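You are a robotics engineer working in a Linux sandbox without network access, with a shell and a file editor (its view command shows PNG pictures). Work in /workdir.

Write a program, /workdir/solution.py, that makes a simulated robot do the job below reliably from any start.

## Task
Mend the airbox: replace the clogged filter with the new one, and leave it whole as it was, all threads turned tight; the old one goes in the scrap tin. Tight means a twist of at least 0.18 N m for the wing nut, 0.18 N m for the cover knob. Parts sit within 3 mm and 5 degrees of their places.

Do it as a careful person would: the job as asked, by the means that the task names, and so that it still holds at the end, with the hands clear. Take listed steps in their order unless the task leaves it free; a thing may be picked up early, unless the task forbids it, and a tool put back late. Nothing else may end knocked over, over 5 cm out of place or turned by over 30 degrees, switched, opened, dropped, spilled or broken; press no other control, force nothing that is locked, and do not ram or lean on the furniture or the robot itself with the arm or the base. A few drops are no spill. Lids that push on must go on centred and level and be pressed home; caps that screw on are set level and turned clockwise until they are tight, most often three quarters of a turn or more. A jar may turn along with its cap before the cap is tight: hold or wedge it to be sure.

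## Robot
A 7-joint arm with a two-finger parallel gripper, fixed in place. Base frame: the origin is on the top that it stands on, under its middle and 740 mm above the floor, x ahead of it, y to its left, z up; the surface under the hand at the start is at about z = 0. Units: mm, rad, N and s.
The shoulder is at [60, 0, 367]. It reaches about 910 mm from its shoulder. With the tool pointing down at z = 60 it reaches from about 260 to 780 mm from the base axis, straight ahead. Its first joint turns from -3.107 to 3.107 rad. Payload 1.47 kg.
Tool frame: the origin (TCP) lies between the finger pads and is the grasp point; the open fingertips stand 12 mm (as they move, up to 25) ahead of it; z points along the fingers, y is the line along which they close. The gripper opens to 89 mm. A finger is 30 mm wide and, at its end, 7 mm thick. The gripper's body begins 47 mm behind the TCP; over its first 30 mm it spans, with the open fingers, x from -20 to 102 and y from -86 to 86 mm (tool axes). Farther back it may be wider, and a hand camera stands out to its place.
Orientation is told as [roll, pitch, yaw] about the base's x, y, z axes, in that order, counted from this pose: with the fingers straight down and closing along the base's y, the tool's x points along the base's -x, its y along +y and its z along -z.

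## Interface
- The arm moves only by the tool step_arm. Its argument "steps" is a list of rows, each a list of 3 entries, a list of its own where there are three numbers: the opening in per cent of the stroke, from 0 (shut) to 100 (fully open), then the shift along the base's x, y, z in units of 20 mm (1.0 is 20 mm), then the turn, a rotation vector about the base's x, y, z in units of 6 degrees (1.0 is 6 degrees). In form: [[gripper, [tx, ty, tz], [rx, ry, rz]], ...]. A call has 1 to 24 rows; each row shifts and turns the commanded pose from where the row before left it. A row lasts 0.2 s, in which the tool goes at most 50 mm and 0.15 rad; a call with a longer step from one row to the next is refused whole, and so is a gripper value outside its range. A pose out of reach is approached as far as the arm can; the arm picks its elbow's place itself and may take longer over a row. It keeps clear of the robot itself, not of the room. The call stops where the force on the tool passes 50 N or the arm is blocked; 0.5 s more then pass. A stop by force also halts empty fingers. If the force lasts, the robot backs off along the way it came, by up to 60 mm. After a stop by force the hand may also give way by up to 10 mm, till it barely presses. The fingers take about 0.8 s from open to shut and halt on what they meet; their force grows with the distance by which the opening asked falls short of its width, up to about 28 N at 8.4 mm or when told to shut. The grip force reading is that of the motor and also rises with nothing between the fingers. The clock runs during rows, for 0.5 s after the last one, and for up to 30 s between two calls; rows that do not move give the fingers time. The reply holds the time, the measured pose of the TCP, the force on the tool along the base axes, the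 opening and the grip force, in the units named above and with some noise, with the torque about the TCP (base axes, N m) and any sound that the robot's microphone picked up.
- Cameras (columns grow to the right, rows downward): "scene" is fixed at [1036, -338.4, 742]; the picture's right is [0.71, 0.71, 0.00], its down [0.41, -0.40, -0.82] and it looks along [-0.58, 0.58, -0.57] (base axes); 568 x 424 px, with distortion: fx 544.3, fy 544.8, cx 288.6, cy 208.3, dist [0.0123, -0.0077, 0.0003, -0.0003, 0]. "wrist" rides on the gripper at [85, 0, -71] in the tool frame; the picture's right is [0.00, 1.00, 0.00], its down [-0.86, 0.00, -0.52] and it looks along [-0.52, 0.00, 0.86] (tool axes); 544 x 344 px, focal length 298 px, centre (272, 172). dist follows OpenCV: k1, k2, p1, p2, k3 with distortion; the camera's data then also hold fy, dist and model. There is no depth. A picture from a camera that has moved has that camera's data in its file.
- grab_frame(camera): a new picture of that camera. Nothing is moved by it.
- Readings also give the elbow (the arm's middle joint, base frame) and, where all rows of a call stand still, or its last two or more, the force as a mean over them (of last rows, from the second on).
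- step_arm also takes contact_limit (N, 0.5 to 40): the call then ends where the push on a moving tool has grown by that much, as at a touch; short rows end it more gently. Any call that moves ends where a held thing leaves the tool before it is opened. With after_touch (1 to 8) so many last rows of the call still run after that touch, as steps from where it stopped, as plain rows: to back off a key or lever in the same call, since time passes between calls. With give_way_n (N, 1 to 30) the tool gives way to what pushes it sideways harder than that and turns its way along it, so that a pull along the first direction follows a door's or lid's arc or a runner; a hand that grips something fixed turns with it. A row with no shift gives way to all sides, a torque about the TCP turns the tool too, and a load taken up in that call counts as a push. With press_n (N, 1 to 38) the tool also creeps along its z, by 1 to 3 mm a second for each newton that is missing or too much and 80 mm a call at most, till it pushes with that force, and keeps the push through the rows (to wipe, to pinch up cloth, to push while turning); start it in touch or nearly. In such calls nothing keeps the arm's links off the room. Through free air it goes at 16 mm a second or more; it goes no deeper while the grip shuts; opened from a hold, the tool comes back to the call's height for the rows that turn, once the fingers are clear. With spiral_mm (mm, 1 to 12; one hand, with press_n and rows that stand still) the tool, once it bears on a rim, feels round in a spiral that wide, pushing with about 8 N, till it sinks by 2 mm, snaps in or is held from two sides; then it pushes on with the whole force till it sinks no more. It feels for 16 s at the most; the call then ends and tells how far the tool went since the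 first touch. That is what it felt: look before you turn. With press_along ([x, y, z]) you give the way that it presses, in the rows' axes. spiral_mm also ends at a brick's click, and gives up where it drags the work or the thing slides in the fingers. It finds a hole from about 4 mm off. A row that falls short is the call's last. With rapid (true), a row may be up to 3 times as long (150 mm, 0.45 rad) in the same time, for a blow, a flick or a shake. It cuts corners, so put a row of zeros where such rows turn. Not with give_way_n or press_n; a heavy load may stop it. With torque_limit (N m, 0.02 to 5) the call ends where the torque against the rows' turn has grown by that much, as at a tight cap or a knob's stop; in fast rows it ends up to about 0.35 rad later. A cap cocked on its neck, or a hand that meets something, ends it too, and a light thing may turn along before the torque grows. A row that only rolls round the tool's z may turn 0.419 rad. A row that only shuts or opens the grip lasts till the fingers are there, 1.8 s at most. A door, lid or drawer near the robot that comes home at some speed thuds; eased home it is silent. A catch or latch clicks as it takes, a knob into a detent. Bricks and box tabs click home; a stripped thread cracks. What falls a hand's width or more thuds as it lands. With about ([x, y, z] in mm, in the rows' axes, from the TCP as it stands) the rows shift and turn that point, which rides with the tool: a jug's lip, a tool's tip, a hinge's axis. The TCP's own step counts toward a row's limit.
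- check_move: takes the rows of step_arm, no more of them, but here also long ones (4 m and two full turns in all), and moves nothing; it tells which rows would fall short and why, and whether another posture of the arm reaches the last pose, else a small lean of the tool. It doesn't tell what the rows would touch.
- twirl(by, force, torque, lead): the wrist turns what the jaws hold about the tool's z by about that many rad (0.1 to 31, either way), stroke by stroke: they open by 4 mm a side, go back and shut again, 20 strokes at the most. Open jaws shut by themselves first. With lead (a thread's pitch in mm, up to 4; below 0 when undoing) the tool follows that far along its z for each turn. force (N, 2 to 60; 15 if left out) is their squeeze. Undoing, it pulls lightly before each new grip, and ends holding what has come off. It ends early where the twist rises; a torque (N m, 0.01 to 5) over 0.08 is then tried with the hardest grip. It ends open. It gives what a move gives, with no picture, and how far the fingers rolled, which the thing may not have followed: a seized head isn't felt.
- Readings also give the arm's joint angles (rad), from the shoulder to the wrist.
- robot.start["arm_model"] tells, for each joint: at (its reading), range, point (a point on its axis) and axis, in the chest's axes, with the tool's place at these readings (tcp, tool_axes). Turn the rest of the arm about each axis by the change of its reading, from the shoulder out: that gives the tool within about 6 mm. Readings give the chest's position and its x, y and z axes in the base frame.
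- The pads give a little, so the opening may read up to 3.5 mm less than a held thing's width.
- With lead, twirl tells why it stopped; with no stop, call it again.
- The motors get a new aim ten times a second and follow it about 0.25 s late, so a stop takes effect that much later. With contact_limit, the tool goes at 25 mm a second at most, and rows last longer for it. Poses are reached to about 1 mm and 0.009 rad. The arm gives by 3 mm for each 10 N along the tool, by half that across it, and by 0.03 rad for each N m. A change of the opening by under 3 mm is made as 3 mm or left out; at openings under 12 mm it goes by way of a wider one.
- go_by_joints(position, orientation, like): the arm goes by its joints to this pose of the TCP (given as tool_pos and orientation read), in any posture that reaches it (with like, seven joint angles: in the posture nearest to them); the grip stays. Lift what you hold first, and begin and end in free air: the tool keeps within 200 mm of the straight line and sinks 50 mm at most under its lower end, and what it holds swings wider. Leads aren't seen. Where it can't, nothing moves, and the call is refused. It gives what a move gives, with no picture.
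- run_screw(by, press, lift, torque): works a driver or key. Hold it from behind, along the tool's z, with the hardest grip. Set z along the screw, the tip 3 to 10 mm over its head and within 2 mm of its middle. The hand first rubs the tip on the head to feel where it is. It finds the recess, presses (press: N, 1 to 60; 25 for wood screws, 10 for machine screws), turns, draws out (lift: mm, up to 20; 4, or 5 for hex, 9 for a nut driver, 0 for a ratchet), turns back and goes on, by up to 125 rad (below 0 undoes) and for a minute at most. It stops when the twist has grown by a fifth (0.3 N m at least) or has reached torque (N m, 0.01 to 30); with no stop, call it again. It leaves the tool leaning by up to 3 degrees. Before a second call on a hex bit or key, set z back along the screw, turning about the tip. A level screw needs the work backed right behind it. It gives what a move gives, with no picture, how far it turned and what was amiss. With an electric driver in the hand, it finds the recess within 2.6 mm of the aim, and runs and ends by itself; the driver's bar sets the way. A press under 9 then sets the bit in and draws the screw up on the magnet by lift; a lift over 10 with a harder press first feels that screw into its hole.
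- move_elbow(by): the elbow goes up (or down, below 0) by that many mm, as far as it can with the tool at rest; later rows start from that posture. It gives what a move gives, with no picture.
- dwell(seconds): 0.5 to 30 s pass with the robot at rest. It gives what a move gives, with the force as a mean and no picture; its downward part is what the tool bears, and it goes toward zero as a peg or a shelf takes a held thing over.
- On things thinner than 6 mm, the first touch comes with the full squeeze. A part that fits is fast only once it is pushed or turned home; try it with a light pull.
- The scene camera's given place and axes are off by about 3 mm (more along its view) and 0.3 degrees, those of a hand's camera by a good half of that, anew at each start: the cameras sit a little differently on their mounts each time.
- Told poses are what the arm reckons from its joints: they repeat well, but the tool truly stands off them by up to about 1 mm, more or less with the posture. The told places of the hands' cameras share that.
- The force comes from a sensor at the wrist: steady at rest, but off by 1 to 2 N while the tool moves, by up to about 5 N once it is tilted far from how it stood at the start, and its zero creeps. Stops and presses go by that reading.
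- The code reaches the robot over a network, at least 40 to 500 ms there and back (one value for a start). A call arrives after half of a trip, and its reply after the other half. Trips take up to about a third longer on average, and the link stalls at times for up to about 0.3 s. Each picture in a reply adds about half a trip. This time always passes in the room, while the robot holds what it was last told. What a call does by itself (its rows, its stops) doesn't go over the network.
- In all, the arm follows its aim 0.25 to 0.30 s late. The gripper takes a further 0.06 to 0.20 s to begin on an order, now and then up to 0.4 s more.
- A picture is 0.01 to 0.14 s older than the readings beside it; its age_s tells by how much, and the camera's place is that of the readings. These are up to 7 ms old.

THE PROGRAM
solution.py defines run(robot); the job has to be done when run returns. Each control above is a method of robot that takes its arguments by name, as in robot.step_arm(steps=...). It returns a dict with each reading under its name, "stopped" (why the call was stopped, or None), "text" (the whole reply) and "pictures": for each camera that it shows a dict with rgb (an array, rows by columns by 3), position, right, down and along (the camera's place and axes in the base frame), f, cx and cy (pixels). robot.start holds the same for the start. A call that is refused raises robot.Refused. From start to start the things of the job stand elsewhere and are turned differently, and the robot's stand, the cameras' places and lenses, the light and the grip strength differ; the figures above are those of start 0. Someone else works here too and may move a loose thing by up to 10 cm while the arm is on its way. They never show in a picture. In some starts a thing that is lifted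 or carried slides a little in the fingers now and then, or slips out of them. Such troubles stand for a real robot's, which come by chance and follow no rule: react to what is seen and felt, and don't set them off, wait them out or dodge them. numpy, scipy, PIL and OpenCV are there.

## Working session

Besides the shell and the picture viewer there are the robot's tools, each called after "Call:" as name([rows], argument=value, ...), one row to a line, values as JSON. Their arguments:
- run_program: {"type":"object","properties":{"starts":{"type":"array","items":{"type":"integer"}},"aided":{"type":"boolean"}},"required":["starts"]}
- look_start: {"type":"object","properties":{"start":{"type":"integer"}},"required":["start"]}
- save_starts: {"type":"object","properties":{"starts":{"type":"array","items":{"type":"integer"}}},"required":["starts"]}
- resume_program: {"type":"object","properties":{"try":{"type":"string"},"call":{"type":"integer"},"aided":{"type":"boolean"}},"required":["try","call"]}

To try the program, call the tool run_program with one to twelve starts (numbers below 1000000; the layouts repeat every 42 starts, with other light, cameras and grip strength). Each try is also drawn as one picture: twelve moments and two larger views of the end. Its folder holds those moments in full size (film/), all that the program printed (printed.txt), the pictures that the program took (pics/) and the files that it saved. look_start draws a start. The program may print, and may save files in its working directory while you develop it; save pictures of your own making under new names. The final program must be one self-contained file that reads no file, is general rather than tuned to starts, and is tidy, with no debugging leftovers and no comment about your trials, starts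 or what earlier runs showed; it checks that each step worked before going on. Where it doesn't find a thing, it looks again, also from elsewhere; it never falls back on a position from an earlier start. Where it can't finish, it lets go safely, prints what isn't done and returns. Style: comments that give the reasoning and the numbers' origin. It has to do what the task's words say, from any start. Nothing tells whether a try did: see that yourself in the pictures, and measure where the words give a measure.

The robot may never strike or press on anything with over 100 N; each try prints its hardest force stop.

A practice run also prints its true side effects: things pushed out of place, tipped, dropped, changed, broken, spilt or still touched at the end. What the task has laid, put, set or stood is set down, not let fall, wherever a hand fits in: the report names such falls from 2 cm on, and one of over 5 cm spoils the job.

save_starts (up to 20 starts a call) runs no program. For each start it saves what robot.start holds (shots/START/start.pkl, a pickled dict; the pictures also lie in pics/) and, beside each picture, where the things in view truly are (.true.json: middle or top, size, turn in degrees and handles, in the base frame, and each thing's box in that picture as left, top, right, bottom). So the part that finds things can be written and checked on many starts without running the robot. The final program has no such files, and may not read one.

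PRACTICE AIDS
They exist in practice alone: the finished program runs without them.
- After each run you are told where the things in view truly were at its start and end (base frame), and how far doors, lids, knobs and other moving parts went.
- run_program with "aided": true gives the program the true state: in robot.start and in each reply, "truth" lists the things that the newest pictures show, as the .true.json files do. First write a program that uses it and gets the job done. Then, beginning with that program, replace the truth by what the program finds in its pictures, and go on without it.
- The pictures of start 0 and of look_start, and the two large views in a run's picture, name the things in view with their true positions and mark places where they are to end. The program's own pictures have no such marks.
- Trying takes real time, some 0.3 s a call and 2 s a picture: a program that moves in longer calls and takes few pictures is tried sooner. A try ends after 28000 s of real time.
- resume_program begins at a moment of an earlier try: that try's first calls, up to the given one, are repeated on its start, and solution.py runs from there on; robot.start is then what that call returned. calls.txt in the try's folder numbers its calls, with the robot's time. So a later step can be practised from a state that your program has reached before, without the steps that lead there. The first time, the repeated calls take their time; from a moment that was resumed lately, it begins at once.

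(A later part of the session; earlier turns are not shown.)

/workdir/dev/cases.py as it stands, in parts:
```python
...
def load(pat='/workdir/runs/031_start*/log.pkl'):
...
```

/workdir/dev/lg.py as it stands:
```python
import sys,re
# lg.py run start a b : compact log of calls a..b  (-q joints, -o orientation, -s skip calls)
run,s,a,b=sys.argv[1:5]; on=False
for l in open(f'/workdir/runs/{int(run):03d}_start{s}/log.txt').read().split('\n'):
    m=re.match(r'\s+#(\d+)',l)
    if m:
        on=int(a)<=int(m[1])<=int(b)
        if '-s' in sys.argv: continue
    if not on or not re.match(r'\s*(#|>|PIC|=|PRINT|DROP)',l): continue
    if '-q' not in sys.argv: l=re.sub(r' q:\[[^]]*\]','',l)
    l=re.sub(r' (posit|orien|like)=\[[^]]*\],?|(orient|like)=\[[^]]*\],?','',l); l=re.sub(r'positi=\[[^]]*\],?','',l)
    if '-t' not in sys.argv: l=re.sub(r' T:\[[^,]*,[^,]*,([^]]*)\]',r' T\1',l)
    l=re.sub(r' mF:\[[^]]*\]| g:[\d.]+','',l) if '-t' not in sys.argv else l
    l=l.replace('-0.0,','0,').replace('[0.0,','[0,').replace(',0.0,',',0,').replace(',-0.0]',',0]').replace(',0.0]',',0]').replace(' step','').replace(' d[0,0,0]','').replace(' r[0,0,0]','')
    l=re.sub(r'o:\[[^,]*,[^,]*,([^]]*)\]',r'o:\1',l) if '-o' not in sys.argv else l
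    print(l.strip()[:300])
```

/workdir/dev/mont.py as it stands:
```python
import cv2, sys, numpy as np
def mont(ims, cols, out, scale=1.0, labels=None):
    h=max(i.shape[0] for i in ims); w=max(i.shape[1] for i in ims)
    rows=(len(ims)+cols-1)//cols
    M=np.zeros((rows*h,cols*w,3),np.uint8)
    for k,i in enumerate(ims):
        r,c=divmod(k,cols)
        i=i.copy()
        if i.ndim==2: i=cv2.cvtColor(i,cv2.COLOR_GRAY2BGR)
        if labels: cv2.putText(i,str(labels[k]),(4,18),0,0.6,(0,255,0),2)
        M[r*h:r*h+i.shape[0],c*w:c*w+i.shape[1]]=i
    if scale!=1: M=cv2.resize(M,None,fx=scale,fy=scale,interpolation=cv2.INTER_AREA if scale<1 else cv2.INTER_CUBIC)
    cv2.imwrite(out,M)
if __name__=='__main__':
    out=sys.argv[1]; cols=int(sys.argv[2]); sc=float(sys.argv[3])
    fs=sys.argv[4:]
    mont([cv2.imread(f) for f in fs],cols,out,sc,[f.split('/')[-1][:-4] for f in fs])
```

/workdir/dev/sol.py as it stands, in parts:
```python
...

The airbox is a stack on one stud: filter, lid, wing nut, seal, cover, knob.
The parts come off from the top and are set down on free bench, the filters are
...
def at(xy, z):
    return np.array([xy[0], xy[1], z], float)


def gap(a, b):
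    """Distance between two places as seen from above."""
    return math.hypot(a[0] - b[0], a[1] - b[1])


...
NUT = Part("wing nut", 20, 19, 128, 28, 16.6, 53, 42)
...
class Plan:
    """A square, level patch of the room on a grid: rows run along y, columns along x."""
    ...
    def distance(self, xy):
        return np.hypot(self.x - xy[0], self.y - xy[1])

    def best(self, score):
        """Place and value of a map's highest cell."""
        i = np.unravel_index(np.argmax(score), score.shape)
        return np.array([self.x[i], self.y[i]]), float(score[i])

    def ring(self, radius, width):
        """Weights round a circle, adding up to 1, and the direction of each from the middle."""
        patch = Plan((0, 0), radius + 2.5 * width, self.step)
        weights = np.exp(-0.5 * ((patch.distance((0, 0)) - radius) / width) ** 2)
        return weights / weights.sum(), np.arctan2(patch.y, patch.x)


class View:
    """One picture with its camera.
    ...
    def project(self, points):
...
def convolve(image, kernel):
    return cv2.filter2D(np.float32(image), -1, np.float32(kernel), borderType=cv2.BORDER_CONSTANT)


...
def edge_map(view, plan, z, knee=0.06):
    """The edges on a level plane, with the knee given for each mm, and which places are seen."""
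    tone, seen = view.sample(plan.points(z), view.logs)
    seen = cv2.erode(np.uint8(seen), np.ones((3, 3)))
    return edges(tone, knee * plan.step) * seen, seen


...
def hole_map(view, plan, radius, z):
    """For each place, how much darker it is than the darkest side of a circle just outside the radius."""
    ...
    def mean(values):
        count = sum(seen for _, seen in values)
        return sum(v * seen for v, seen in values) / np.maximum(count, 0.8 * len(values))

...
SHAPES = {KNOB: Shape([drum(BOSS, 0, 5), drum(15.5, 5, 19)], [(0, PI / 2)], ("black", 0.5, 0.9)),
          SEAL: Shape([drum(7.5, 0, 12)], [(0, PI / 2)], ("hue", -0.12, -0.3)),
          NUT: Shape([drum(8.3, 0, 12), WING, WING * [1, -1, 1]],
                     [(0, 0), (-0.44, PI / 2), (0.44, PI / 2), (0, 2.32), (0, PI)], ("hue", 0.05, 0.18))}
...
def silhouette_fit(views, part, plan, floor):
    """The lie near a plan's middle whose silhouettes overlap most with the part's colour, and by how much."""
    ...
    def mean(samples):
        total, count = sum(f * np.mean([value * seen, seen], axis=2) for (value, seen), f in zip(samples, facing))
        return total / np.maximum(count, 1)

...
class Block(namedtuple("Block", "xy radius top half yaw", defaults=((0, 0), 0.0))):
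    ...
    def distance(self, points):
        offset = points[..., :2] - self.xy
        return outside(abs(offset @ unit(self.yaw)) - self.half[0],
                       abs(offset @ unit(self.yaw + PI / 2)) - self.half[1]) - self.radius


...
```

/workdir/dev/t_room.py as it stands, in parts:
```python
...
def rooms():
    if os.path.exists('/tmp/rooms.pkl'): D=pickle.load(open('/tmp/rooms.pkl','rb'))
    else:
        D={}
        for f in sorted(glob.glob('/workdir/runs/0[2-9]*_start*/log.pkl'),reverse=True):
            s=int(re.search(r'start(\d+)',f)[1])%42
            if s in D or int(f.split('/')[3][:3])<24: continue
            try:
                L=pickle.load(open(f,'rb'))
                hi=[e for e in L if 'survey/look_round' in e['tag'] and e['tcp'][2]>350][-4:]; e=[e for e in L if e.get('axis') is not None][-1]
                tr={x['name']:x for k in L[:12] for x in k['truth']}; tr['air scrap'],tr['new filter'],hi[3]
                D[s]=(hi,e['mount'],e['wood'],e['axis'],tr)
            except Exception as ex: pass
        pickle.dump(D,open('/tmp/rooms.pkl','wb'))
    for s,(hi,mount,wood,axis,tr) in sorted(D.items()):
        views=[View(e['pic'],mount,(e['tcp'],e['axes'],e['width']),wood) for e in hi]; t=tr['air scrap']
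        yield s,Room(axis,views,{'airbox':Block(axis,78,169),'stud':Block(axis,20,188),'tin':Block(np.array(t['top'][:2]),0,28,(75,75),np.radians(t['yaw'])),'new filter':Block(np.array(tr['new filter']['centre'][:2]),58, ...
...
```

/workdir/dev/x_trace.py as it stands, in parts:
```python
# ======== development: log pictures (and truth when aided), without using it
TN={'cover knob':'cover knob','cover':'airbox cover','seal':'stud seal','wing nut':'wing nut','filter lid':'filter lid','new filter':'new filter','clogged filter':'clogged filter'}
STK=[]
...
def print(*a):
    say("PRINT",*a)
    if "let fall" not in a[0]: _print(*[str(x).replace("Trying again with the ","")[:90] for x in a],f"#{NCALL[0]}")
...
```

Call:
run_program(starts=[0,1,3,6,7,9,12,15,16,21,24,29], aided=true)

```text
start 0: the program ran to its end; ended at 940 s after 791 calls; force stops 0; side effects: none; picture: runs/043_start0/film.png
truly, at the start (base frame, mm): new filter middle [274.0, 178.0, 23.0], turned -163.0 degrees; airbox cover middle [480.0, 240.0, 117.0], turned 0.0 degrees; cover knob middle [480.0, 240.0, 178.0], turned 0.0 degrees; air scrap top [676.0, 208.0, 4.0], turned -16.0 degrees
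truly, at the end (base frame, mm): new filter middle [274.0, 178.0, 23.0], turned -163.0 degrees; airbox cover middle [480.0, 240.0, 117.0], turned 0.0 degrees; cover knob middle [469.0, 205.0, 166.0], turned 14.0 degrees; air scrap top [676.0, 208.0, 4.0], turned -16.0 degrees; leaflet middle [686.0, 446.0, 133.0], turned -5.0 degrees; scrap tin middle [676.0, 208.0, 14.0], turned -16.0 degrees; rocker arm middle [780.0, 48.0, 7.0], turned -12.0 degrees
cover knob: the cover knob was not found. #364
cover knob: the cover knob was missed. #373
cover knob: the cover knob was not found. #576
cover knob: the cover knob was missed. #587
lost 1 the cover knob was not found #791

start 1: the program ran to its end; ended at 322 s after 229 calls; force stops 1, the hardest at 50 N; side effects: air cleaner leaflet is still touched; picture: runs/043_start1/film.png
truly, at the start (base frame, mm): new filter middle [144.0, -488.0, 23.0], turned 30.0 degrees; airbox cover middle [290.0, -630.0, 117.0], turned -90.0 degrees; cover knob middle [290.0, -630.0, 178.0], turned -90.0 degrees; air scrap top [200.0, -789.0, 4.0], turned -122.0 degrees
truly, at the end (base frame, mm): new filter middle [144.0, -488.0, 23.0], turned 30.0 degrees; airbox cover middle [290.0, -630.0, 117.0], turned -90.0 degrees; cover knob middle [300.0, -595.0, 166.0], turned 8.0 degrees; air scrap top [200.0, -789.0, 4.0], turned -122.0 degrees; leaflet middle [598.0, -619.0, 145.0], turned -97.0 degrees
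cover knob: the arm cannot reach a pose that it needs. #146
lost 0 the arm was stopped: stopped in row 7: the force on the tool passed its limit at 50 N (the #229

start 3: the program ran to its end; ended at 1260 s after 1025 calls; force stops 0; side effects: none; picture: runs/043_start3/film.png
truly, at the start (base frame, mm): new filter middle [325.0, 261.0, 23.0], turned -137.0 degrees; airbox cover middle [480.0, 290.0, 117.0], turned 0.0 degrees; cover knob middle [480.0, 290.0, 178.0], turned 0.0 degrees; air scrap top [715.0, 303.0, 4.0], turned -8.0 degrees
truly, at the end (base frame, mm): airbox cover middle [480.0, 290.0, 117.0], turned 0.0 degrees; air scrap top [715.0, 303.0, 4.0], turned -8.0 degrees; scrap tin middle [715.0, 303.0, 14.0], turned -8.0 degrees; leaflet middle [649.0, 538.0, 133.0], turned -4.0 degrees; rocker arm middle [780.0, 98.0, 7.0], turned -12.0 degrees
cover knob: the cover knob was not found. #586
cover knob: the cover knob was missed. #595
cover knob: the arm cannot reach a pose that it needs. #737
cover knob: the arm cannot reach a pose that it needs. #877
lost 1 the arm cannot reach a pose that it needs #1025

start 6: the program ran to its end; ended at 755 s after 523 calls; force stops 0; side effects: none; picture: runs/043_start6/film.png
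truly, at the start (base frame, mm): new filter middle [219.0, -344.0, 23.0], turned 175.0 degrees; airbox cover middle [290.0, -530.0, 117.0], turned -90.0 degrees; cover knob middle [290.0, -530.0, 178.0], turned -90.0 degrees; air scrap top [282.0, -784.0, 4.0], turned -68.0 degrees; vent plug middle [258.0, -95.0, 9.0], turned -90.0 degrees; gear cover middle [345.0, 0.0, 23.0], turned -90.0 degrees; oil seal middle [258.0, -40.0, 4.0], turned -90.0 degrees
truly, at the end (base frame, mm): new filter middle [219.0, -344.0, 23.0], turned 175.0 degrees; airbox cover middle [290.0, -530.0, 117.0], turned -90.0 degrees; cover knob middle [276.0, -581.0, 166.0], turned -128.0 degrees; air scrap top [282.0, -784.0, 4.0], turned -68.0 degrees; scrap tin middle [282.0, -784.0, 14.0], turned -68.0 degrees; leaflet middle [557.0, -742.0, 133.0], turned -89.0 degrees; rocker arm middle [98.0, -830.0, 7.0], turned -102.0 degrees
cover knob: the arm cannot reach a pose that it needs. #331
cover knob: the arm cannot reach a pose that it needs. #406
cover knob: the arm cannot reach a pose that it needs. #447
cover knob: the arm cannot reach a pose that it needs. #485
lost 1 the arm cannot reach a pose that it needs #523

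start 7: the program ran to its end; ended at 920 s after 727 calls; force stops 0; side effects: none; picture: runs/043_start7/film.png
truly, at the start (base frame, mm): new filter middle [59.0, 394.0, 23.0], turned 141.0 degrees; airbox cover middle [170.0, 509.0, 117.0], turned 45.0 degrees; cover knob middle [170.0, 509.0, 178.0], turned 45.0 degrees; air scrap top [367.0, 640.0, 4.0], turned 36.0 degrees
truly, at the end (base frame, mm): new filter middle [59.0, 394.0, 23.0], turned 141.0 degrees; airbox cover middle [170.0, 509.0, 117.0], turned 45.0 degrees; cover knob middle [224.0, 499.0, 166.0], turned 135.0 degrees; air scrap top [367.0, 640.0, 4.0], turned 36.0 degrees; scrap tin middle [367.0, 640.0, 14.0], turned 36.0 degrees; rocker arm middle [518.0, 585.0, 7.0], turned 33.0 degrees; leaflet middle [49.0, 715.0, 133.0], turned 44.0 degrees
cover knob: the cover knob was not found. #293
cover knob: the cover knob was missed. #302
cover knob: the cover knob was not found. #510
cover knob: the cover knob was missed. #521
lost 0 the cover knob was not found #727

start 9: the program ran to its end; ended at 753 s after 704 calls; force stops 0; side effects: air knob on the floor; picture: runs/043_start9/film.png
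truly, at the start (base frame, mm): new filter middle [262.0, 260.0, 23.0], turned -122.0 degrees; airbox cover middle [430.0, 290.0, 117.0], turned 0.0 degrees; cover knob middle [430.0, 290.0, 178.0], turned 0.0 degrees; air scrap top [664.0, 269.0, 4.0], turned -37.0 degrees
truly, at the end (base frame, mm): new filter middle [262.0, 260.0, 23.0], turned -122.0 degrees; airbox cover middle [430.0, 290.0, 117.0], turned 0.0 degrees; air scrap top [664.0, 269.0, 4.0], turned -37.0 degrees; scrap tin middle [664.0, 269.0, 14.0], turned -37.0 degrees; rocker arm middle [730.0, 98.0, 7.0], turned -12.0 degrees; leaflet middle [513.0, 571.0, 133.0], turned -2.0 degrees
cover knob: the cover knob was not found. #277
cover knob: the cover knob was missed. #288
cover knob: the cover knob was not found. #492
cover knob: the cover knob was missed. #503
lost 0 the cover knob was not found #704

start 12: the program ran to its end; ended at 873 s after 682 calls; force stops 0; side effects: none; picture: runs/043_start12/film.png
truly, at the start (base frame, mm): new filter middle [341.0, 79.0, 23.0], turned -121.0 degrees; airbox cover middle [380.0, 240.0, 117.0], turned 0.0 degrees; cover knob middle [380.0, 240.0, 178.0], turned 0.0 degrees; air scrap top [616.0, 203.0, 4.0], turned -14.0 degrees; leaflet middle [523.0, 485.0, 133.0], turned 10.0 degrees
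truly, at the end (base frame, mm): new filter middle [341.0, 79.0, 23.0], turned -121.0 degrees; airbox cover middle [380.0, 239.0, 117.0], turned 0.0 degrees; cover knob middle [394.0, 194.0, 166.0], turned 97.0 degrees; air scrap top [616.0, 203.0, 4.0], turned -14.0 degrees; scrap tin middle [616.0, 203.0, 14.0], turned -14.0 degrees; rocker arm middle [680.0, 48.0, 7.0], turned -12.0 degrees; leaflet middle [523.0, 485.0, 133.0], turned 10.0 degrees
cover knob: the cover knob was not found. #295
cover knob: the cover knob was missed. #304
cover knob: the cover knob was not found. #490
cover knob: the cover knob was missed. #499
lost 0 the cover knob was not found #682

start 15: the program ran to its end; ended at 1423 s after 1165 calls; force stops 0; side effects: none; picture: runs/043_start15/film.png
truly, at the start (base frame, mm): new filter middle [248.0, 366.0, 23.0], turned 88.0 degrees; airbox cover middle [241.0, 580.0, 117.0], turned 45.0 degrees; cover knob middle [241.0, 580.0, 178.0], turned 45.0 degrees; air scrap top [449.0, 584.0, 4.0], turned 32.0 degrees
truly, at the end (base frame, mm): new filter middle [248.0, 366.0, 23.0], turned 88.0 degrees; airbox cover middle [241.0, 580.0, 117.0], turned 45.0 degrees; air scrap top [449.0, 584.0, 4.0], turned 32.0 degrees; scrap tin middle [449.0, 584.0, 14.0], turned 32.0 degrees; leaflet middle [145.0, 834.0, 133.0], turned 50.0 degrees; rocker arm middle [588.0, 656.0, 7.0], turned 33.0 degrees
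cover knob: the cover knob was not found. #726
cover knob: the cover knob was missed. #735
cover knob: the cover knob was not found. #942
cover knob: the cover knob was missed. #954
lost 2 the cover knob was not found #1165

start 16: the program ran to its end; ended at 801 s after 520 calls; force stops 0; side effects: none; picture: runs/043_start16/film.png
truly, at the start (base frame, mm): new filter middle [248.0, 241.0, 23.0], turned 20.0 degrees; airbox cover middle [430.0, 290.0, 117.0], turned 0.0 degrees; cover knob middle [430.0, 290.0, 178.0], turned 0.0 degrees; air scrap top [611.0, 258.0, 4.0], turned 1.0 degrees
truly, at the end (base frame, mm): new filter middle [248.0, 241.0, 23.0], turned 20.0 degrees; airbox cover middle [430.0, 289.0, 117.0], turned -1.0 degrees; cover knob middle [467.0, 385.0, 10.0], turned 178.0 degrees; air scrap top [611.0, 258.0, 4.0], turned 1.0 degrees; leaflet middle [620.0, 517.0, 133.0], turned -3.0 degrees; scrap tin middle [611.0, 258.0, 14.0], turned 1.0 degrees
cover knob: something is in the hand's way. #256
cover knob: something is in the hand's way. #324
cover knob: something is in the hand's way. #389
cover knob: something is in the hand's way. #453
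lost 1 something is in the hand's way #520

start 21: the program ran to its end; ended at 1015 s after 800 calls; force stops 0; side effects: none; picture: runs/043_start21/film.png
truly, at the start (base frame, mm): new filter middle [271.0, -87.0, 23.0], turned 174.0 degrees; airbox cover middle [474.0, -63.0, 117.0], turned -45.0 degrees; cover knob middle [474.0, -63.0, 178.0], turned -45.0 degrees; air scrap top [658.0, -209.0, 4.0], turned -17.0 degrees
truly, at the end (base frame, mm): new filter middle [271.0, -87.0, 23.0], turned 174.0 degrees; airbox cover middle [474.0, -63.0, 117.0], turned -45.0 degrees; cover knob middle [474.0, -115.0, 166.0], turned 54.0 degrees; air scrap top [658.0, -209.0, 4.0], turned -17.0 degrees; scrap tin middle [658.0, -209.0, 14.0], turned -17.0 degrees; leaflet middle [729.0, 51.0, 133.0], turned -39.0 degrees; rocker arm middle [550.0, -411.0, 7.0], turned -57.0 degrees
cover knob: the cover knob was not found. #318
cover knob: the cover knob was missed. #327
cover knob: the cover knob was not found. #557
cover knob: the cover knob was missed. #568
lost 0 the cover knob was not found #800

start 24: the program ran to its end; ended at 659 s after 578 calls; force stops 0; side effects: none; picture: runs/043_start24/film.png
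truly, at the start (base frame, mm): new filter middle [324.0, 97.0, 23.0], turned 16.0 degrees; airbox cover middle [480.0, 240.0, 117.0], turned 0.0 degrees; cover knob middle [480.0, 240.0, 178.0], turned 0.0 degrees; air scrap top [683.0, 199.0, 4.0], turned -17.0 degrees
truly, at the end (base frame, mm): new filter middle [324.0, 97.0, 23.0], turned 16.0 degrees; airbox cover middle [480.0, 240.0, 117.0], turned 0.0 degrees; cover knob middle [442.0, 267.0, 173.0], turned 63.0 degrees; air scrap top [683.0, 199.0, 4.0], turned -17.0 degrees; scrap tin middle [683.0, 199.0, 14.0], turned -17.0 degrees; leaflet middle [633.0, 553.0, 133.0], turned 0.0 degrees; rocker arm middle [780.0, 48.0, 7.0], turned -12.0 degrees
cover knob: the hand has met something. #134
cover knob: the hand has met something. #243
cover knob: the hand has met something. #364
cover knob: the cover knob was not found. #567
lost 0 the cover knob was missed #578

start 29: the program ran to its end; ended at 965 s after 720 calls; force stops 0; side effects: none; picture: runs/043_start29/film.png
truly, at the start (base frame, mm): new filter middle [189.0, 331.0, 23.0], turned -27.0 degrees; airbox cover middle [380.0, 240.0, 117.0], turned 0.0 degrees; cover knob middle [380.0, 240.0, 178.0], turned 0.0 degrees; air scrap top [599.0, 283.0, 4.0], turned 12.0 degrees
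truly, at the end (base frame, mm): new filter middle [189.0, 331.0, 23.0], turned -27.0 degrees; airbox cover middle [381.0, 240.0, 117.0], turned 0.0 degrees; cover knob middle [420.0, 217.0, 166.0], turned 105.0 degrees; air scrap top [599.0, 283.0, 4.0], turned 12.0 degrees; leaflet middle [509.0, 522.0, 133.0], turned 1.0 degrees; scrap tin middle [599.0, 283.0, 14.0], turned 12.0 degrees
cover knob: the cover knob was not found. #290
cover knob: the cover knob was missed. #300
cover knob: the cover knob was not found. #500
cover knob: the cover knob was missed. #511
lost 0 the cover knob was not found #720
```

```bash
cd /workdir; for s in 0 1 3 6 7 9 12 15 16 21 24 29; do echo "== $s"; grep -h "^ROLL\|^LIE" runs/043_start$s/log.txt | awk '/^ROLL/{n=0} n++<4' | cut -c1-140; done
```

```text
== 0
ROLL 479.0 240.0 5.06 172 582.0 -23.0 10.0 0 #90
LIE cover knob [579.0, -28.0] 0 -> ([580.0, -23.0], 0, 0) true ([582.0, -23.0, 10.0], 0) #117
LIE cover knob [580.0, -24.0] 0 -> ([580.0, -24.0], 0, 0) true ([582.0, -23.0, 10.0], 0) #142
ROLL 479.0 240.0 4.36 66 469.0 205.0 166.0 0 #161
LIE cover knob [542.0, 193.0] 0 -> None true ([469.0, 205.0, 166.0], 0) #187
LIE cover knob [732.0, 134.0] 0 -> None true ([469.0, 205.0, 166.0], 0) #224
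LIE cover knob [527.0, 177.0] 0 -> None true ([469.0, 205.0, 166.0], 0) #260
== 1
ROLL 290.0 -631.0 1.4 64 300.0 -595.0 166.0 0 #94
LIE cover knob [102.0, -817.0] 0 -> ([123.0, -811.0], 90, 280) true ([300.0, -595.0, 166.0], 0) #136
LIE cover knob [271.0, -817.0] 0 -> None true ([300.0, -595.0, 166.0], 0) #176
LIE cover knob [296.0, -777.0] 0 -> None true ([300.0, -595.0, 166.0], 0) #214
== 3
ROLL 480.0 290.0 4.01 32 53.0 358.0 17.0 90 #92
LIE cover knob [541.0, 241.0] 0 -> None true [] #117
LIE cover knob [780.0, 232.0] 0 -> None true [] #152
LIE cover knob [670.0, 386.0] 0 -> None true [] #188
ROLL 480.0 290.0 4.36 89 469.0 259.0 169.0 17 #361
LIE cover knob [540.0, 240.0] 0 -> None true ([469.0, 259.0, 169.0], 17) #387
LIE cover knob [719.0, 379.0] 0 -> None true [] #423
LIE cover knob [670.0, 386.0] 0 -> None true [] #458
== 6
ROLL 291.0 -529.0 1.4 134 442.0 -359.0 10.0 180 #91
LIE cover knob [442.0, -359.0] 0 -> ([442.0, -359.0], 180, 0) true ([442.0, -359.0, 10.0], 180) #118
LIE cover knob [-18.0, -492.0] 0 -> ([-20.0, -497.0], 90, 310) true ([-20.0, -499.0, 17.0], 90) #167
LIE cover knob [-3.0, -514.0] 0 -> ([-3.0, -514.0], 0, 0) true ([-4.0, -514.0, 10.0], 0) #212
ROLL 291.0 -529.0 4.01 35 276.0 -581.0 166.0 180 #255
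LIE cover knob [244.0, -592.0] 0 -> None true ([276.0, -581.0, 166.0], 180) #284
LIE cover knob [219.0, -823.0] 0 -> ([240.0, -836.0], 90, 210) true [] #320
LIE cover knob [330.0, -848.0] 0 -> None true ([276.0, -581.0, 166.0], 180) #358
== 7
ROLL 171.0 508.0 6.11 67 221.0 499.0 166.0 0 #91
LIE cover knob [248.0, 517.0] 0 -> None true ([221.0, 499.0, 166.0], 0) #118
LIE cover knob [467.0, 629.0] 0 -> None true ([221.0, 499.0, 166.0], 0) #153
LIE cover knob [279.0, 667.0] 0 -> None true ([221.0, 499.0, 166.0], 0) #188
== 9
ROLL 430.0 291.0 4.36 101 531.0 -588.0 -723.0 90 #90
LIE cover knob [687.0, 180.0] 0 -> None true [] #132
LIE cover knob [490.0, 241.0] 0 -> None true [] #169
LIE cover knob [764.0, 285.0] 0 -> None true [] #205
== 12
ROLL 379.0 240.0 5.06 75 394.0 198.0 166.0 0 #91
LIE cover knob [441.0, 193.0] 0 -> None true ([394.0, 198.0, 166.0], 0) #116
LIE cover knob [674.0, 137.0] 0 -> None true ([394.0, 198.0, 166.0], 0) #153
LIE cover knob [579.0, 290.0] 0 -> None true ([394.0, 198.0, 166.0], 0) #188
== 15
ROLL 241.0 579.0 3.49 27 -97.0 345.0 10.0 180 #92
LIE cover knob [319.0, 588.0] 0 -> None true ([-97.0, 345.0, 10.0], 180) #121
LIE cover knob [-96.0, 344.0] 0 -> ([-96.0, 344.0], 180, 0) true ([-97.0, 345.0, 10.0], 180) #159
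LIE cover knob [-38.0, 467.0] 0 -> ([-38.0, 466.0], 180, 0) true ([-38.0, 468.0, 10.0], 180) #202
ROLL 241.0 579.0 5.59 89 310.0 425.0 10.0 180 #337
LIE cover knob [305.0, 421.0] 0 -> ([310.0, 425.0], 180, 0) true ([310.0, 425.0, 10.0], 180) #363
LIE cover knob [127.0, 422.0] 0 -> ([127.0, 423.0], 180, 0) true ([127.0, 424.0, 10.0], 180) #408
LIE cover knob [83.0, 444.0] 0 -> ([83.0, 444.0], 0, 0) true ([83.0, 446.0, 10.0], 0) #487
ROLL 241.0 579.0 4.01 94 -43.0 110.0 17.0 92 #542
LIE cover knob [163.0, 666.0] 0 -> None true [] #582
LIE cover knob [286.0, 658.0] 0 -> None true [] #619
LIE cover knob [544.0, 575.0] 0 -> None true [] #655
== 16
ROLL 431.0 291.0 4.19 142 508.0 113.0 10.0 180 #90
LIE cover knob [509.0, 111.0] 0 -> ([509.0, 113.0], 180, 0) true ([508.0, 113.0, 10.0], 180) #116
LIE cover knob [562.0, 17.0] 0 -> ([562.0, 18.0], 0, 0) true ([561.0, 18.0, 10.0], 0) #165
LIE cover knob [561.0, 18.0] 0 -> ([562.0, 18.0], 0, 0) true ([561.0, 18.0, 10.0], 0) #189
ROLL 431.0 291.0 2.27 93 467.0 385.0 10.0 180 #210
LIE cover knob [466.0, 393.0] 0 -> ([467.0, 385.0], 180, 0) true ([467.0, 385.0, 10.0], 180) #250
LIE cover knob [647.0, 334.0] 0 -> None true ([467.0, 385.0, 10.0], 180) #283
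LIE cover knob [465.0, 391.0] 0 -> ([467.0, 385.0], 180, 0) true ([467.0, 385.0, 10.0], 180) #317
== 21
ROLL 473.0 -64.0 4.71 77 474.0 -110.0 166.0 0 #89
LIE cover knob [483.0, -142.0] 0 -> None true ([474.0, -110.0, 166.0], 0) #114
LIE cover knob [743.0, -181.0] 0 -> None true [] #147
LIE cover knob [587.0, -265.0] 0 -> None true [] #186
== 24
ROLL 481.0 241.0 2.44 60 441.0 264.0 174.0 90 #91
LIE cover knob [447.0, 421.0] 0 -> None true ([441.0, 264.0, 174.0], 90) #116
LIE cover knob [438.0, 420.0] 0 -> None true ([441.0, 264.0, 174.0], 90) #160
LIE cover knob [751.0, 386.0] 0 -> None true ([441.0, 264.0, 174.0], 90) #192
== 29
ROLL 381.0 240.0 5.59 67 412.0 220.0 166.0 0 #93
LIE cover knob [444.0, 195.0] 0 -> None true ([412.0, 220.0, 166.0], 0) #118
LIE cover knob [161.0, 378.0] 0 -> None true [] #152
LIE cover knob [660.0, 358.0] 0 -> None true [] #185
```

```bash
cd /workdir && python3 dev/lg.py 43 1 112 229 -o -q | grep -v "go_b\|n1 g\|n2 g100  " | sed -E 's/ T-?[0-9.]+//; s/(PIC [0-9]+ [^ ]*) .*/\1/' | cut -c1-190 | awk 'NR<28 || NR>62'
```

```text
#113 176 n5 g100 r[0,0,1.57]  p:[302.0,-567.7,300.1] o:[0.002,-0.005,-1.955] F:[0.2,0.1,0.2] w:88.7 q:[-1.689,0.644,0.747,1.388,-0.445,1.274,-2.105]
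PIC 15 sight/stand_up/search_fallen/viewpoints/look_round
= part_scores ('cover knob', 0.06, [433.0, -551.0])
= part_scores ('cover knob', 0.09, [194.0, -517.0])
= part_scores ('cover knob', 0.24, [171.0, -539.0])
= part_scores ('cover knob', 0.14, [340.0, -581.0])
>>>> look_closely #115
#116 180 n6 g100 d[-205.6,-131.6,-60.0] r[0,0,-0.71]  p:[96.2,-698.5,240.5] o:[0.002,0.005,-2.659] F:[0.4,-0.2,0.5] w:88.7 q:[-1.712,1.019,0.457,0.803,-0.386,1.384,-1.866]
#119 185 n4 g100 d[-0.6,-0.7,-160.2]  p:[95.4,-699.7,81.3] o:[0,0.004,-2.659] F:[-0.2,-0.1,0.1] w:88.7 q:[-1.545,1.166,0.047,0.934,-0.045,1.044,-1.986]
PIC 16 sight/stand_up/search_fallen/look_closely
#122 188 n4 g100 d[0,0,159.6]  p:[95.3,-699.5,240.4] o:[0.002,0.004,-2.659] F:[0.1,0,0.4] w:88.7 q:[-1.543,0.984,0.049,0.805,-0.038,1.353,-1.99]
#123 190 n6 g100 r[0,0,-2.0]  p:[95.4,-699.3,240.1] o:[0,-0.001,1.62] F:[0.2,-0.1,-0.1] w:88.7 q:[-1.41,1.0,-0.26,0.798,0.222,1.367,-0.077]
#126 194 n4 g100 d[0.1,0,-160.1]  p:[96.0,-698.4,79.4] o:[0,-0.001,1.62] F:[0.1,-0.1,-0.8] w:88.7 q:[-1.4,1.178,-0.237,0.937,0.251,1.052,-0.098]
PIC 17 sight/stand_up/search_fallen/look_closely
#129 197 n4 g100 d[0,0,160.2]  p:[96.2,-699.1,239.8] o:[0.002,0,1.621] F:[0,0,0.6] w:88.7 q:[-1.407,0.995,-0.262,0.806,0.222,1.361,-0.077]
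#130 199 n6 g100 r[0,0,-2.0]  p:[96.2,-699.6,240.2] o:[0.002,-0.002,-0.379] F:[0.2,0.1,0.2] w:88.7 q:[-1.304,1.042,-0.539,0.784,0.468,1.405,1.841]
#134 204 n4 g100 d[0.2,0,-159.9]  p:[95.7,-698.6,79.3] o:[0.003,-0.001,-0.377] F:[0.1,0,-0.3] w:88.7 q:[-1.435,1.173,-0.169,0.939,0.183,1.045,1.925]
PIC 18 sight/stand_up/search_fallen/look_closely
= part_scores ('cover knob', 0.0, [42.0, -877.0])
= part_scores ('cover knob', 0.0, [42.0, -877.0])
= part_scores ('cover knob', 0.0, [42.0, -877.0])
>>>> turn_over cover knob #136
#137 208 n4 g100 d[0,0,160.2]  p:[95.6,-698.7,239.8] o:[0.002,-0.002,-0.377] F:[0,0.1,-0.1] w:88.7 q:[-1.431,0.988,-0.208,0.812,0.18,1.356,1.934]
#138 210 n6 g100 r[0,0,2.1]  p:[95.1,-698.9,240.3] o:[0,0.003,1.717] F:[0.4,0,0.5] w:88.7 q:[-1.581,0.976,0.14,0.827,-0.119,1.342,-0.052]
#139 212 n3 g100 d[26.2,-106.7,0.1] r[0,0,0.03]  p:[98.2,-713.4,240.6] o:[0,0.002,1.723] F:[0.1,-0.1,0.1] w:88.7 q:[-1.546,1.204,0.145,0.408,-0.134,1.531,-0.072] out of reach,approached as f
#141 214 n3 g100 d[23.6,-92.2,-0.4] r[0,0,0.02]  p:[98.4,-713.3,240.4] o:[0,0.002,1.723] F:[0.2,0.1,0.2] w:88.7 q:[-1.546,1.204,0.143,0.408,-0.134,1.531,-0.072] out of reach,approached as fa
#143 216 n3 g100 d[23.6,-92.2,-0.4] r[0,0,0.02]  p:[98.4,-713.3,240.4] o:[0,0.002,1.723] F:[0,0.1,0.2] w:88.7 q:[-1.546,1.204,0.143,0.408,-0.134,1.531,-0.072] out of reach,approached as far 
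#199 286 n6 g100 r[0,0,-2.0]  p:[263.8,-669.2,239.4] o:[0,0.004,1.864] F:[-0.3,-0.1,0.2] w:88.7 q:[-1.19,0.979,-0.194,0.829,0.166,1.342,-0.059]
PIC 28 sight/stand_up/search_fallen/look_closely
#207 294 n6 g100 r[0,0,-2.0]  p:[264.7,-669.3,239.0] o:[-0.003,-0.003,-0.141] F:[0.1,0.2,0.3] w:88.7 q:[-1.068,1.019,-0.489,0.817,0.421,1.375,1.859]
PIC 29 sight/stand_up/search_fallen/look_closely
= part_scores ('cover knob', 0.0, [236.0, -837.0])
= part_scores ('cover knob', 0.0, [236.0, -837.0])
= part_scores ('cover knob', 0.0, [236.0, -837.0])
#215 304 n2 g100 d[0,0,59.8]  p:[263.3,-669.4,299.8] o:[0,-0.002,-0.135] F:[-0.2,0.2,-0.2] w:88.7 q:[-1.25,1.101,-0.12,0.424,0.11,1.618,1.976]
#216 306 n4 g100 d[131.8,112.8,0.1] r[0,0,-0.11]  p:[394.9,-557.7,300.3] o:[0,-0.004,-0.243] F:[0.3,-0.1,0.3] w:88.7 q:[-0.974,0.674,-0.091,1.169,0.061,1.3,2.323]
PIC 30 sight/stand_up/search_fallen/viewpoints/look_round
#220 311 n5 g100 r[0,0,1.57]  p:[395.6,-557.1,299.3] o:[0.002,-0.002,1.332] F:[0.4,0,-0.1] w:88.7 q:[-1.145,0.682,0.187,1.164,-0.12,1.307,0.841]
PIC 31 sight/stand_up/search_fallen/viewpoints/look_round
#223 314 n5 g100 r[0,0,1.57]  p:[395.6,-557.0,299.2] o:[0.003,0,2.907] F:[0.2,-0.1,0.2] w:88.7 q:[-1.306,0.714,0.45,1.166,-0.3,1.323,-0.646]
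PIC 32 sight/stand_up/search_fallen/viewpoints/look_round
#226 317 n5 g100 r[0,0,1.57]  p:[396.0,-557.7,299.8] o:[-0.002,0,-1.809] F:[-0.1,-0.1,0.2] w:88.7 q:[-1.443,0.785,0.712,1.143,-0.49,1.377,-2.126]
PIC 33 sight/stand_up/search_fallen/viewpoints/look_round
= part_scores ('cover knob', 0.11, [431.0, -550.0])
= part_scores ('cover knob', 0.35, [241.0, -560.0])
= part_scores ('cover knob', 0.01, [256.0, -556.0])
= part_scores ('cover knob', 0.05, [428.0, -554.0])
>>>> look_closely #228
#229 322 n7 g100 d[224.6,140.0,-59.9] r[0,0,0.03]  p:[615.3,-420.1,242.4] o:[0.011,0.003,-1.782] F:[-3.8,0.9,2.5] w:88.7 q:[-0.929,1.021,0.635,0.86,-0.534,1.382,-1.813] stops so far:1,the ha
PRINT lost 0 the arm was stopped: stopped in row 7: the force on the tool passed its limit at 50 N (the readings are from after the stop); the commanded pose is now the measured one
```

```bash
cd /workdir/dev && cat > t_kn.py <<'EOF'
import pickle,re,glob,numpy as np,cv2,os
from sol import *
from mont import mont
def view(e): return View(e['pic'],e['mount'],(e['tcp'],e['axes'],e['width']),e['wood'])
def cases():
    if not os.path.exists('/tmp/kn.pkl'):
        C=[]
        for f in sorted(glob.glob('/workdir/runs/043_start*/log.pkl')):
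            L=[e for e in pickle.load(open(f,'rb')) if 'mount' in e]; s=int(re.search(r'start(\d+)',f)[1])
            for i,e in enumerate(L):
                t=[x for x in e['truth'] if x['name']=='cover knob']
                if 'look_at' in e['tag'] and t and 160<t[0]['centre'][2]<176 and 'look_round' in L[i+1]['tag']+L[i+4]['tag']:
                    R=[x for x in L[i:i+9] if 'look_round' in x['tag']][:4]; C.append((s,t[0],e,R)); break
        pickle.dump(C,open('/tmp/kn.pkl','wb'))
    return pickle.load(open('/tmp/kn.pkl','rb'))
if __name__=='__main__':
    ims=[];lab=[]
    for s,t,e,R in cases():
        for x in (e,R[0],R[2]):
            v=view(x); uv=v.project(at(x['axis'],165)); im=cv2.getRectSubPix(v.rgb.astype(np.uint8),(270,220),tuple(map(float,uv)))[:,:,::-1]
            ims.append(np.uint8(255*(im/255.)**0.6)); lab.append(f"{s} t{t['tilt']}")
    mont(ims,6,'/tmp/a.png',1,lab)
EOF
python3 t_kn.py
```

```text
(no output)
```

View /tmp/a.png

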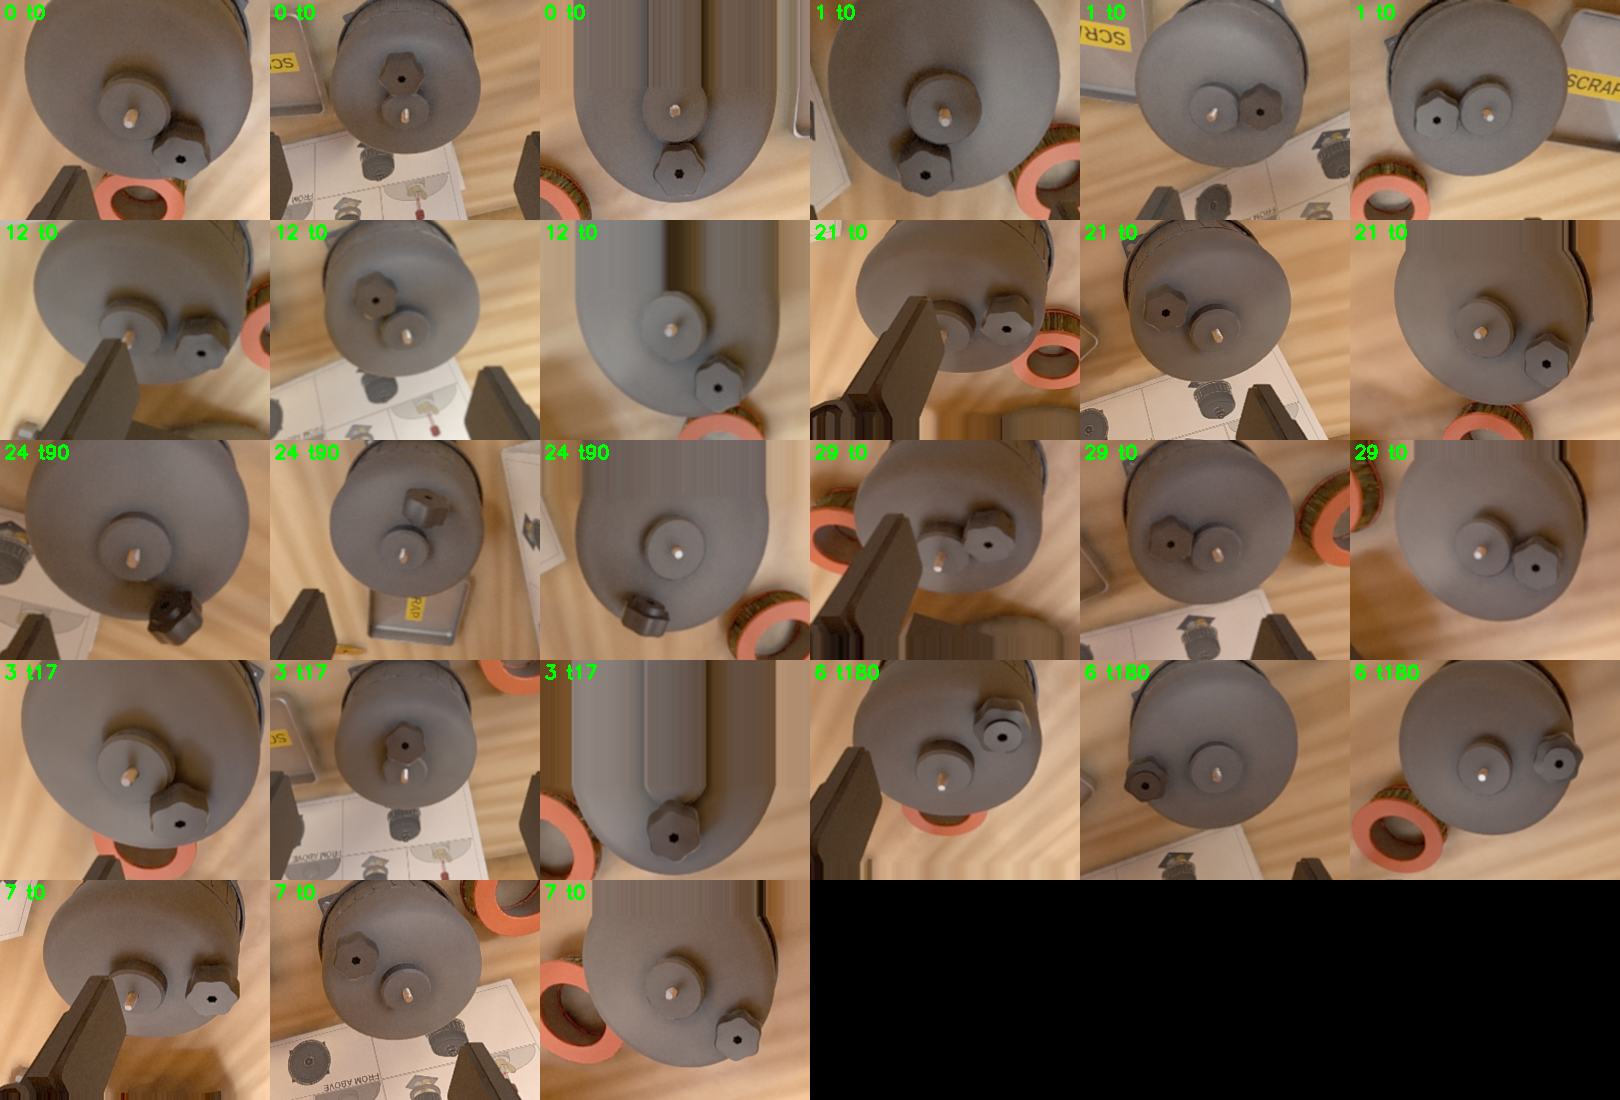

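```bash
cd /workdir/dev && cat > t_kn2.py <<'EOF'
from t_kn import *
C=[(s,t['centre'],t['tilt'],R) for s,t,e,R in cases()]
for s in (3,9,15,16):
    L=[e for e in pickle.load(open(f'/workdir/runs/043_start{s}/log.pkl','rb')) if 'mount' in e]
    i=[i for i,e in enumerate(L) if 'viewpoints/look_round' in e['tag']][0]; C.append((s,None,'bare',L[i:i+4]))
    R=[dict(e,mount=L[i]['mount'],wood=L[i]['wood'],axis=L[i]['axis']) for e in L if 'survey/look_round' in e['tag']][-4:]; C.append((s,None,'home',R))
for s,c,tilt,R in C:
    V=[view(e) for e in R]; axis=R[0]['axis']; plan=Plan(axis,90,1); ring=abs(plan.distance(axis)-44)<14; out=[]
    for z,knee,how in ((168,.03,np.mean),(172,.03,np.median),(172,.05,np.mean),(172,.03,np.min)):
        E=[]
        for v in V:
            e,seen=edge_map(v,plan,z,knee); e=abs(e)*(plan.distance(axis)>24)*(plan.distance(axis)<62); E.append(convolve(e,plan.ring(0,10)[0]))
        m=how(E,axis=0)*ring; xy,b=plan.best(m); out.append((round(b,2),round(float(np.median(m[ring])),2),c and round(gap(xy,c))))
    H=np.mean([cv2.dilate(hole_map(v,plan,3.2,175.5),np.ones((5,5))) for v in V],axis=0)*(abs(plan.distance(axis)-45)<20); xy,b=plan.best(H)
    print(s,tilt,round(gap(R[0]['tcp'],axis)),out,'hole',round(b,2),c and round(gap(xy,c)))
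EOF
python3 t_kn2.py
cat > t_kn3.py <<'EOF'
from t_kn import *
from multiprocessing import Pool
cv2.setNumThreads(1)
P={p.name:p for p in SHAPES}; TN={'cover knob':'cover knob','seal':'stud seal','wing nut':'wing nut'}
def job(f):
    L=pickle.load(open(f.replace('.txt','.pkl'),'rb')); pic=0; out=[]; done=[]
    for l in open(f):
        m=re.match(r'\s+PIC (\d+)',l)
        if m: pic=int(m[1])
        m=re.match(r'LIE (.*?) \[(\S+), (\S+)\] 0 ->',l)
        if m and 'look_closely' in L[pic-2]['tag']:
            p=P[m[1]]; xy=np.array([float(m[2]),float(m[3])]); E=L[pic-2:pic+1]; V=[view(e) for e in E]
            t=[x for e in E for x in e['truth'] if x['name']==TN[p.name]]; true=bool(t) and gap(t[0]['centre'],xy)<30 and t[0]['centre'][2]<30
            if not true and any(gap(xy,d)<15 for d in done): continue
            if true and p is not NUT and t[0]['tilt'] in (0,180) or true and t[0]['tilt']==0: continue
            done.append(xy); fit,lie=silhouette_fit(V,p,Plan(xy,60,1),0); out.append((p.name,true,round(fit,2),f[14:26]))
    return out
R=sum(Pool(2).map(job,sorted(glob.glob('/workdir/runs/043_start*/log.txt')+glob.glob('/workdir/runs/03[23]_start*/log.txt'))),[])
for n in P:
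    for tr in (True,False): print(n,tr,sorted([r[2] for r in R if r[:2]==(n,tr)],reverse=not tr)[:22])
EOF
OMP_NUM_THREADS=1 python3 t_kn3.py
```

```text
0 0 66 [(0.55, 0.28, 12), (0.54, 0.32, 7), (0.42, 0.2, 12), (0.53, 0.16, 9)] hole 1.63 3
1 0 65 [(0.56, 0.26, 14), (0.59, 0.3, 14), (0.43, 0.19, 14), (0.49, 0.15, 8)] hole 1.54 3
12 0 75 [(0.58, 0.21, 18), (0.61, 0.25, 19), (0.46, 0.16, 17), (0.5, 0.1, 8)] hole 1.39 3
21 0 78 [(0.56, 0.22, 13), (0.57, 0.25, 13), (0.44, 0.17, 12), (0.53, 0.09, 8)] hole 1.72 4
24 90 60 [(0.71, 0.24, 3), (0.7, 0.28, 3), (0.59, 0.18, 3), (0.69, 0.12, 4)] hole 0.24 12
29 0 68 [(0.59, 0.25, 15), (0.6, 0.29, 15), (0.45, 0.2, 15), (0.54, 0.12, 9)] hole 1.38 2
3 17 89 [(0.58, 0.24, 20), (0.59, 0.28, 18), (0.46, 0.18, 19), (0.49, 0.05, 11)] hole 1.54 4
6 180 34 [(0.65, 0.24, 11), (0.66, 0.27, 12), (0.51, 0.19, 10), (0.59, 0.16, 14)] hole 1.43 2
7 0 67 [(0.56, 0.24, 14), (0.57, 0.29, 15), (0.43, 0.19, 14), (0.53, 0.13, 13)] hole 1.71 3
3 bare 32 [(0.32, 0.17, None), (0.38, 0.19, None), (0.27, 0.13, None), (0.24, 0.11, None)] hole 0.14 None
3 home 1 [(0.48, 0.23, None), (0.51, 0.26, None), (0.36, 0.18, None), (0.43, 0.15, None)] hole 0.16 None
9 bare 100 [(0.32, 0.23, None), (0.42, 0.26, None), (0.25, 0.16, None), (0.27, 0.01, None)] hole 0.17 None
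9 home 3 [(0.55, 0.28, None), (0.56, 0.29, None), (0.39, 0.2, None), (0.52, 0.2, None)] hole 0.17 None
15 bare 26 [(0.27, 0.18, None), (0.32, 0.19, None), (0.22, 0.13, None), (0.19, 0.11, None)] hole 0.16 None
15 home 3 [(0.45, 0.25, None), (0.48, 0.26, None), (0.31, 0.19, None), (0.42, 0.17, None)] hole 0.07 None
16 bare 93 [(0.3, 0.17, None), (0.38, 0.19, None), (0.27, 0.12, None), (0.21, 0.03, None)] hole 0.13 None
16 home 5 [(0.5, 0.26, None), (0.54, 0.28, None), (0.36, 0.2, None), (0.47, 0.18, None)] hole 0.11 None
cover knob True [0.73, 0.75, 0.76, 0.76, 0.76, 0.79, 0.8, 0.81, 0.81, 0.82, 0.82, 0.82, 0.83, 0.83, 0.84, 0.85, 0.85, 0.85, 0.86]
cover knob False [0.85, 0.76, 0.73, 0.73, 0.68, 0.67, 0.67, 0.65, 0.64, 0.64, 0.64, 0.63, 0.63, 0.61, 0.61, 0.61, 0.6, 0.6, 0.59, 0.59, 0.59, 0.59]
seal True [0.9, 0.91, 0.92, 0.92, 0.94, 0.94, 0.95]
seal False [0.23, 0.19, 0.19, 0.15, 0.1, 0.09, 0.0, 0.0]
wing nut True [0.78, 0.86]
wing nut False [0.68, 0.68, 0.68, 0.66, 0.66, 0.65, 0.16, 0.14, 0.12, 0.05, 0.0, 0.0, 0.0]
```

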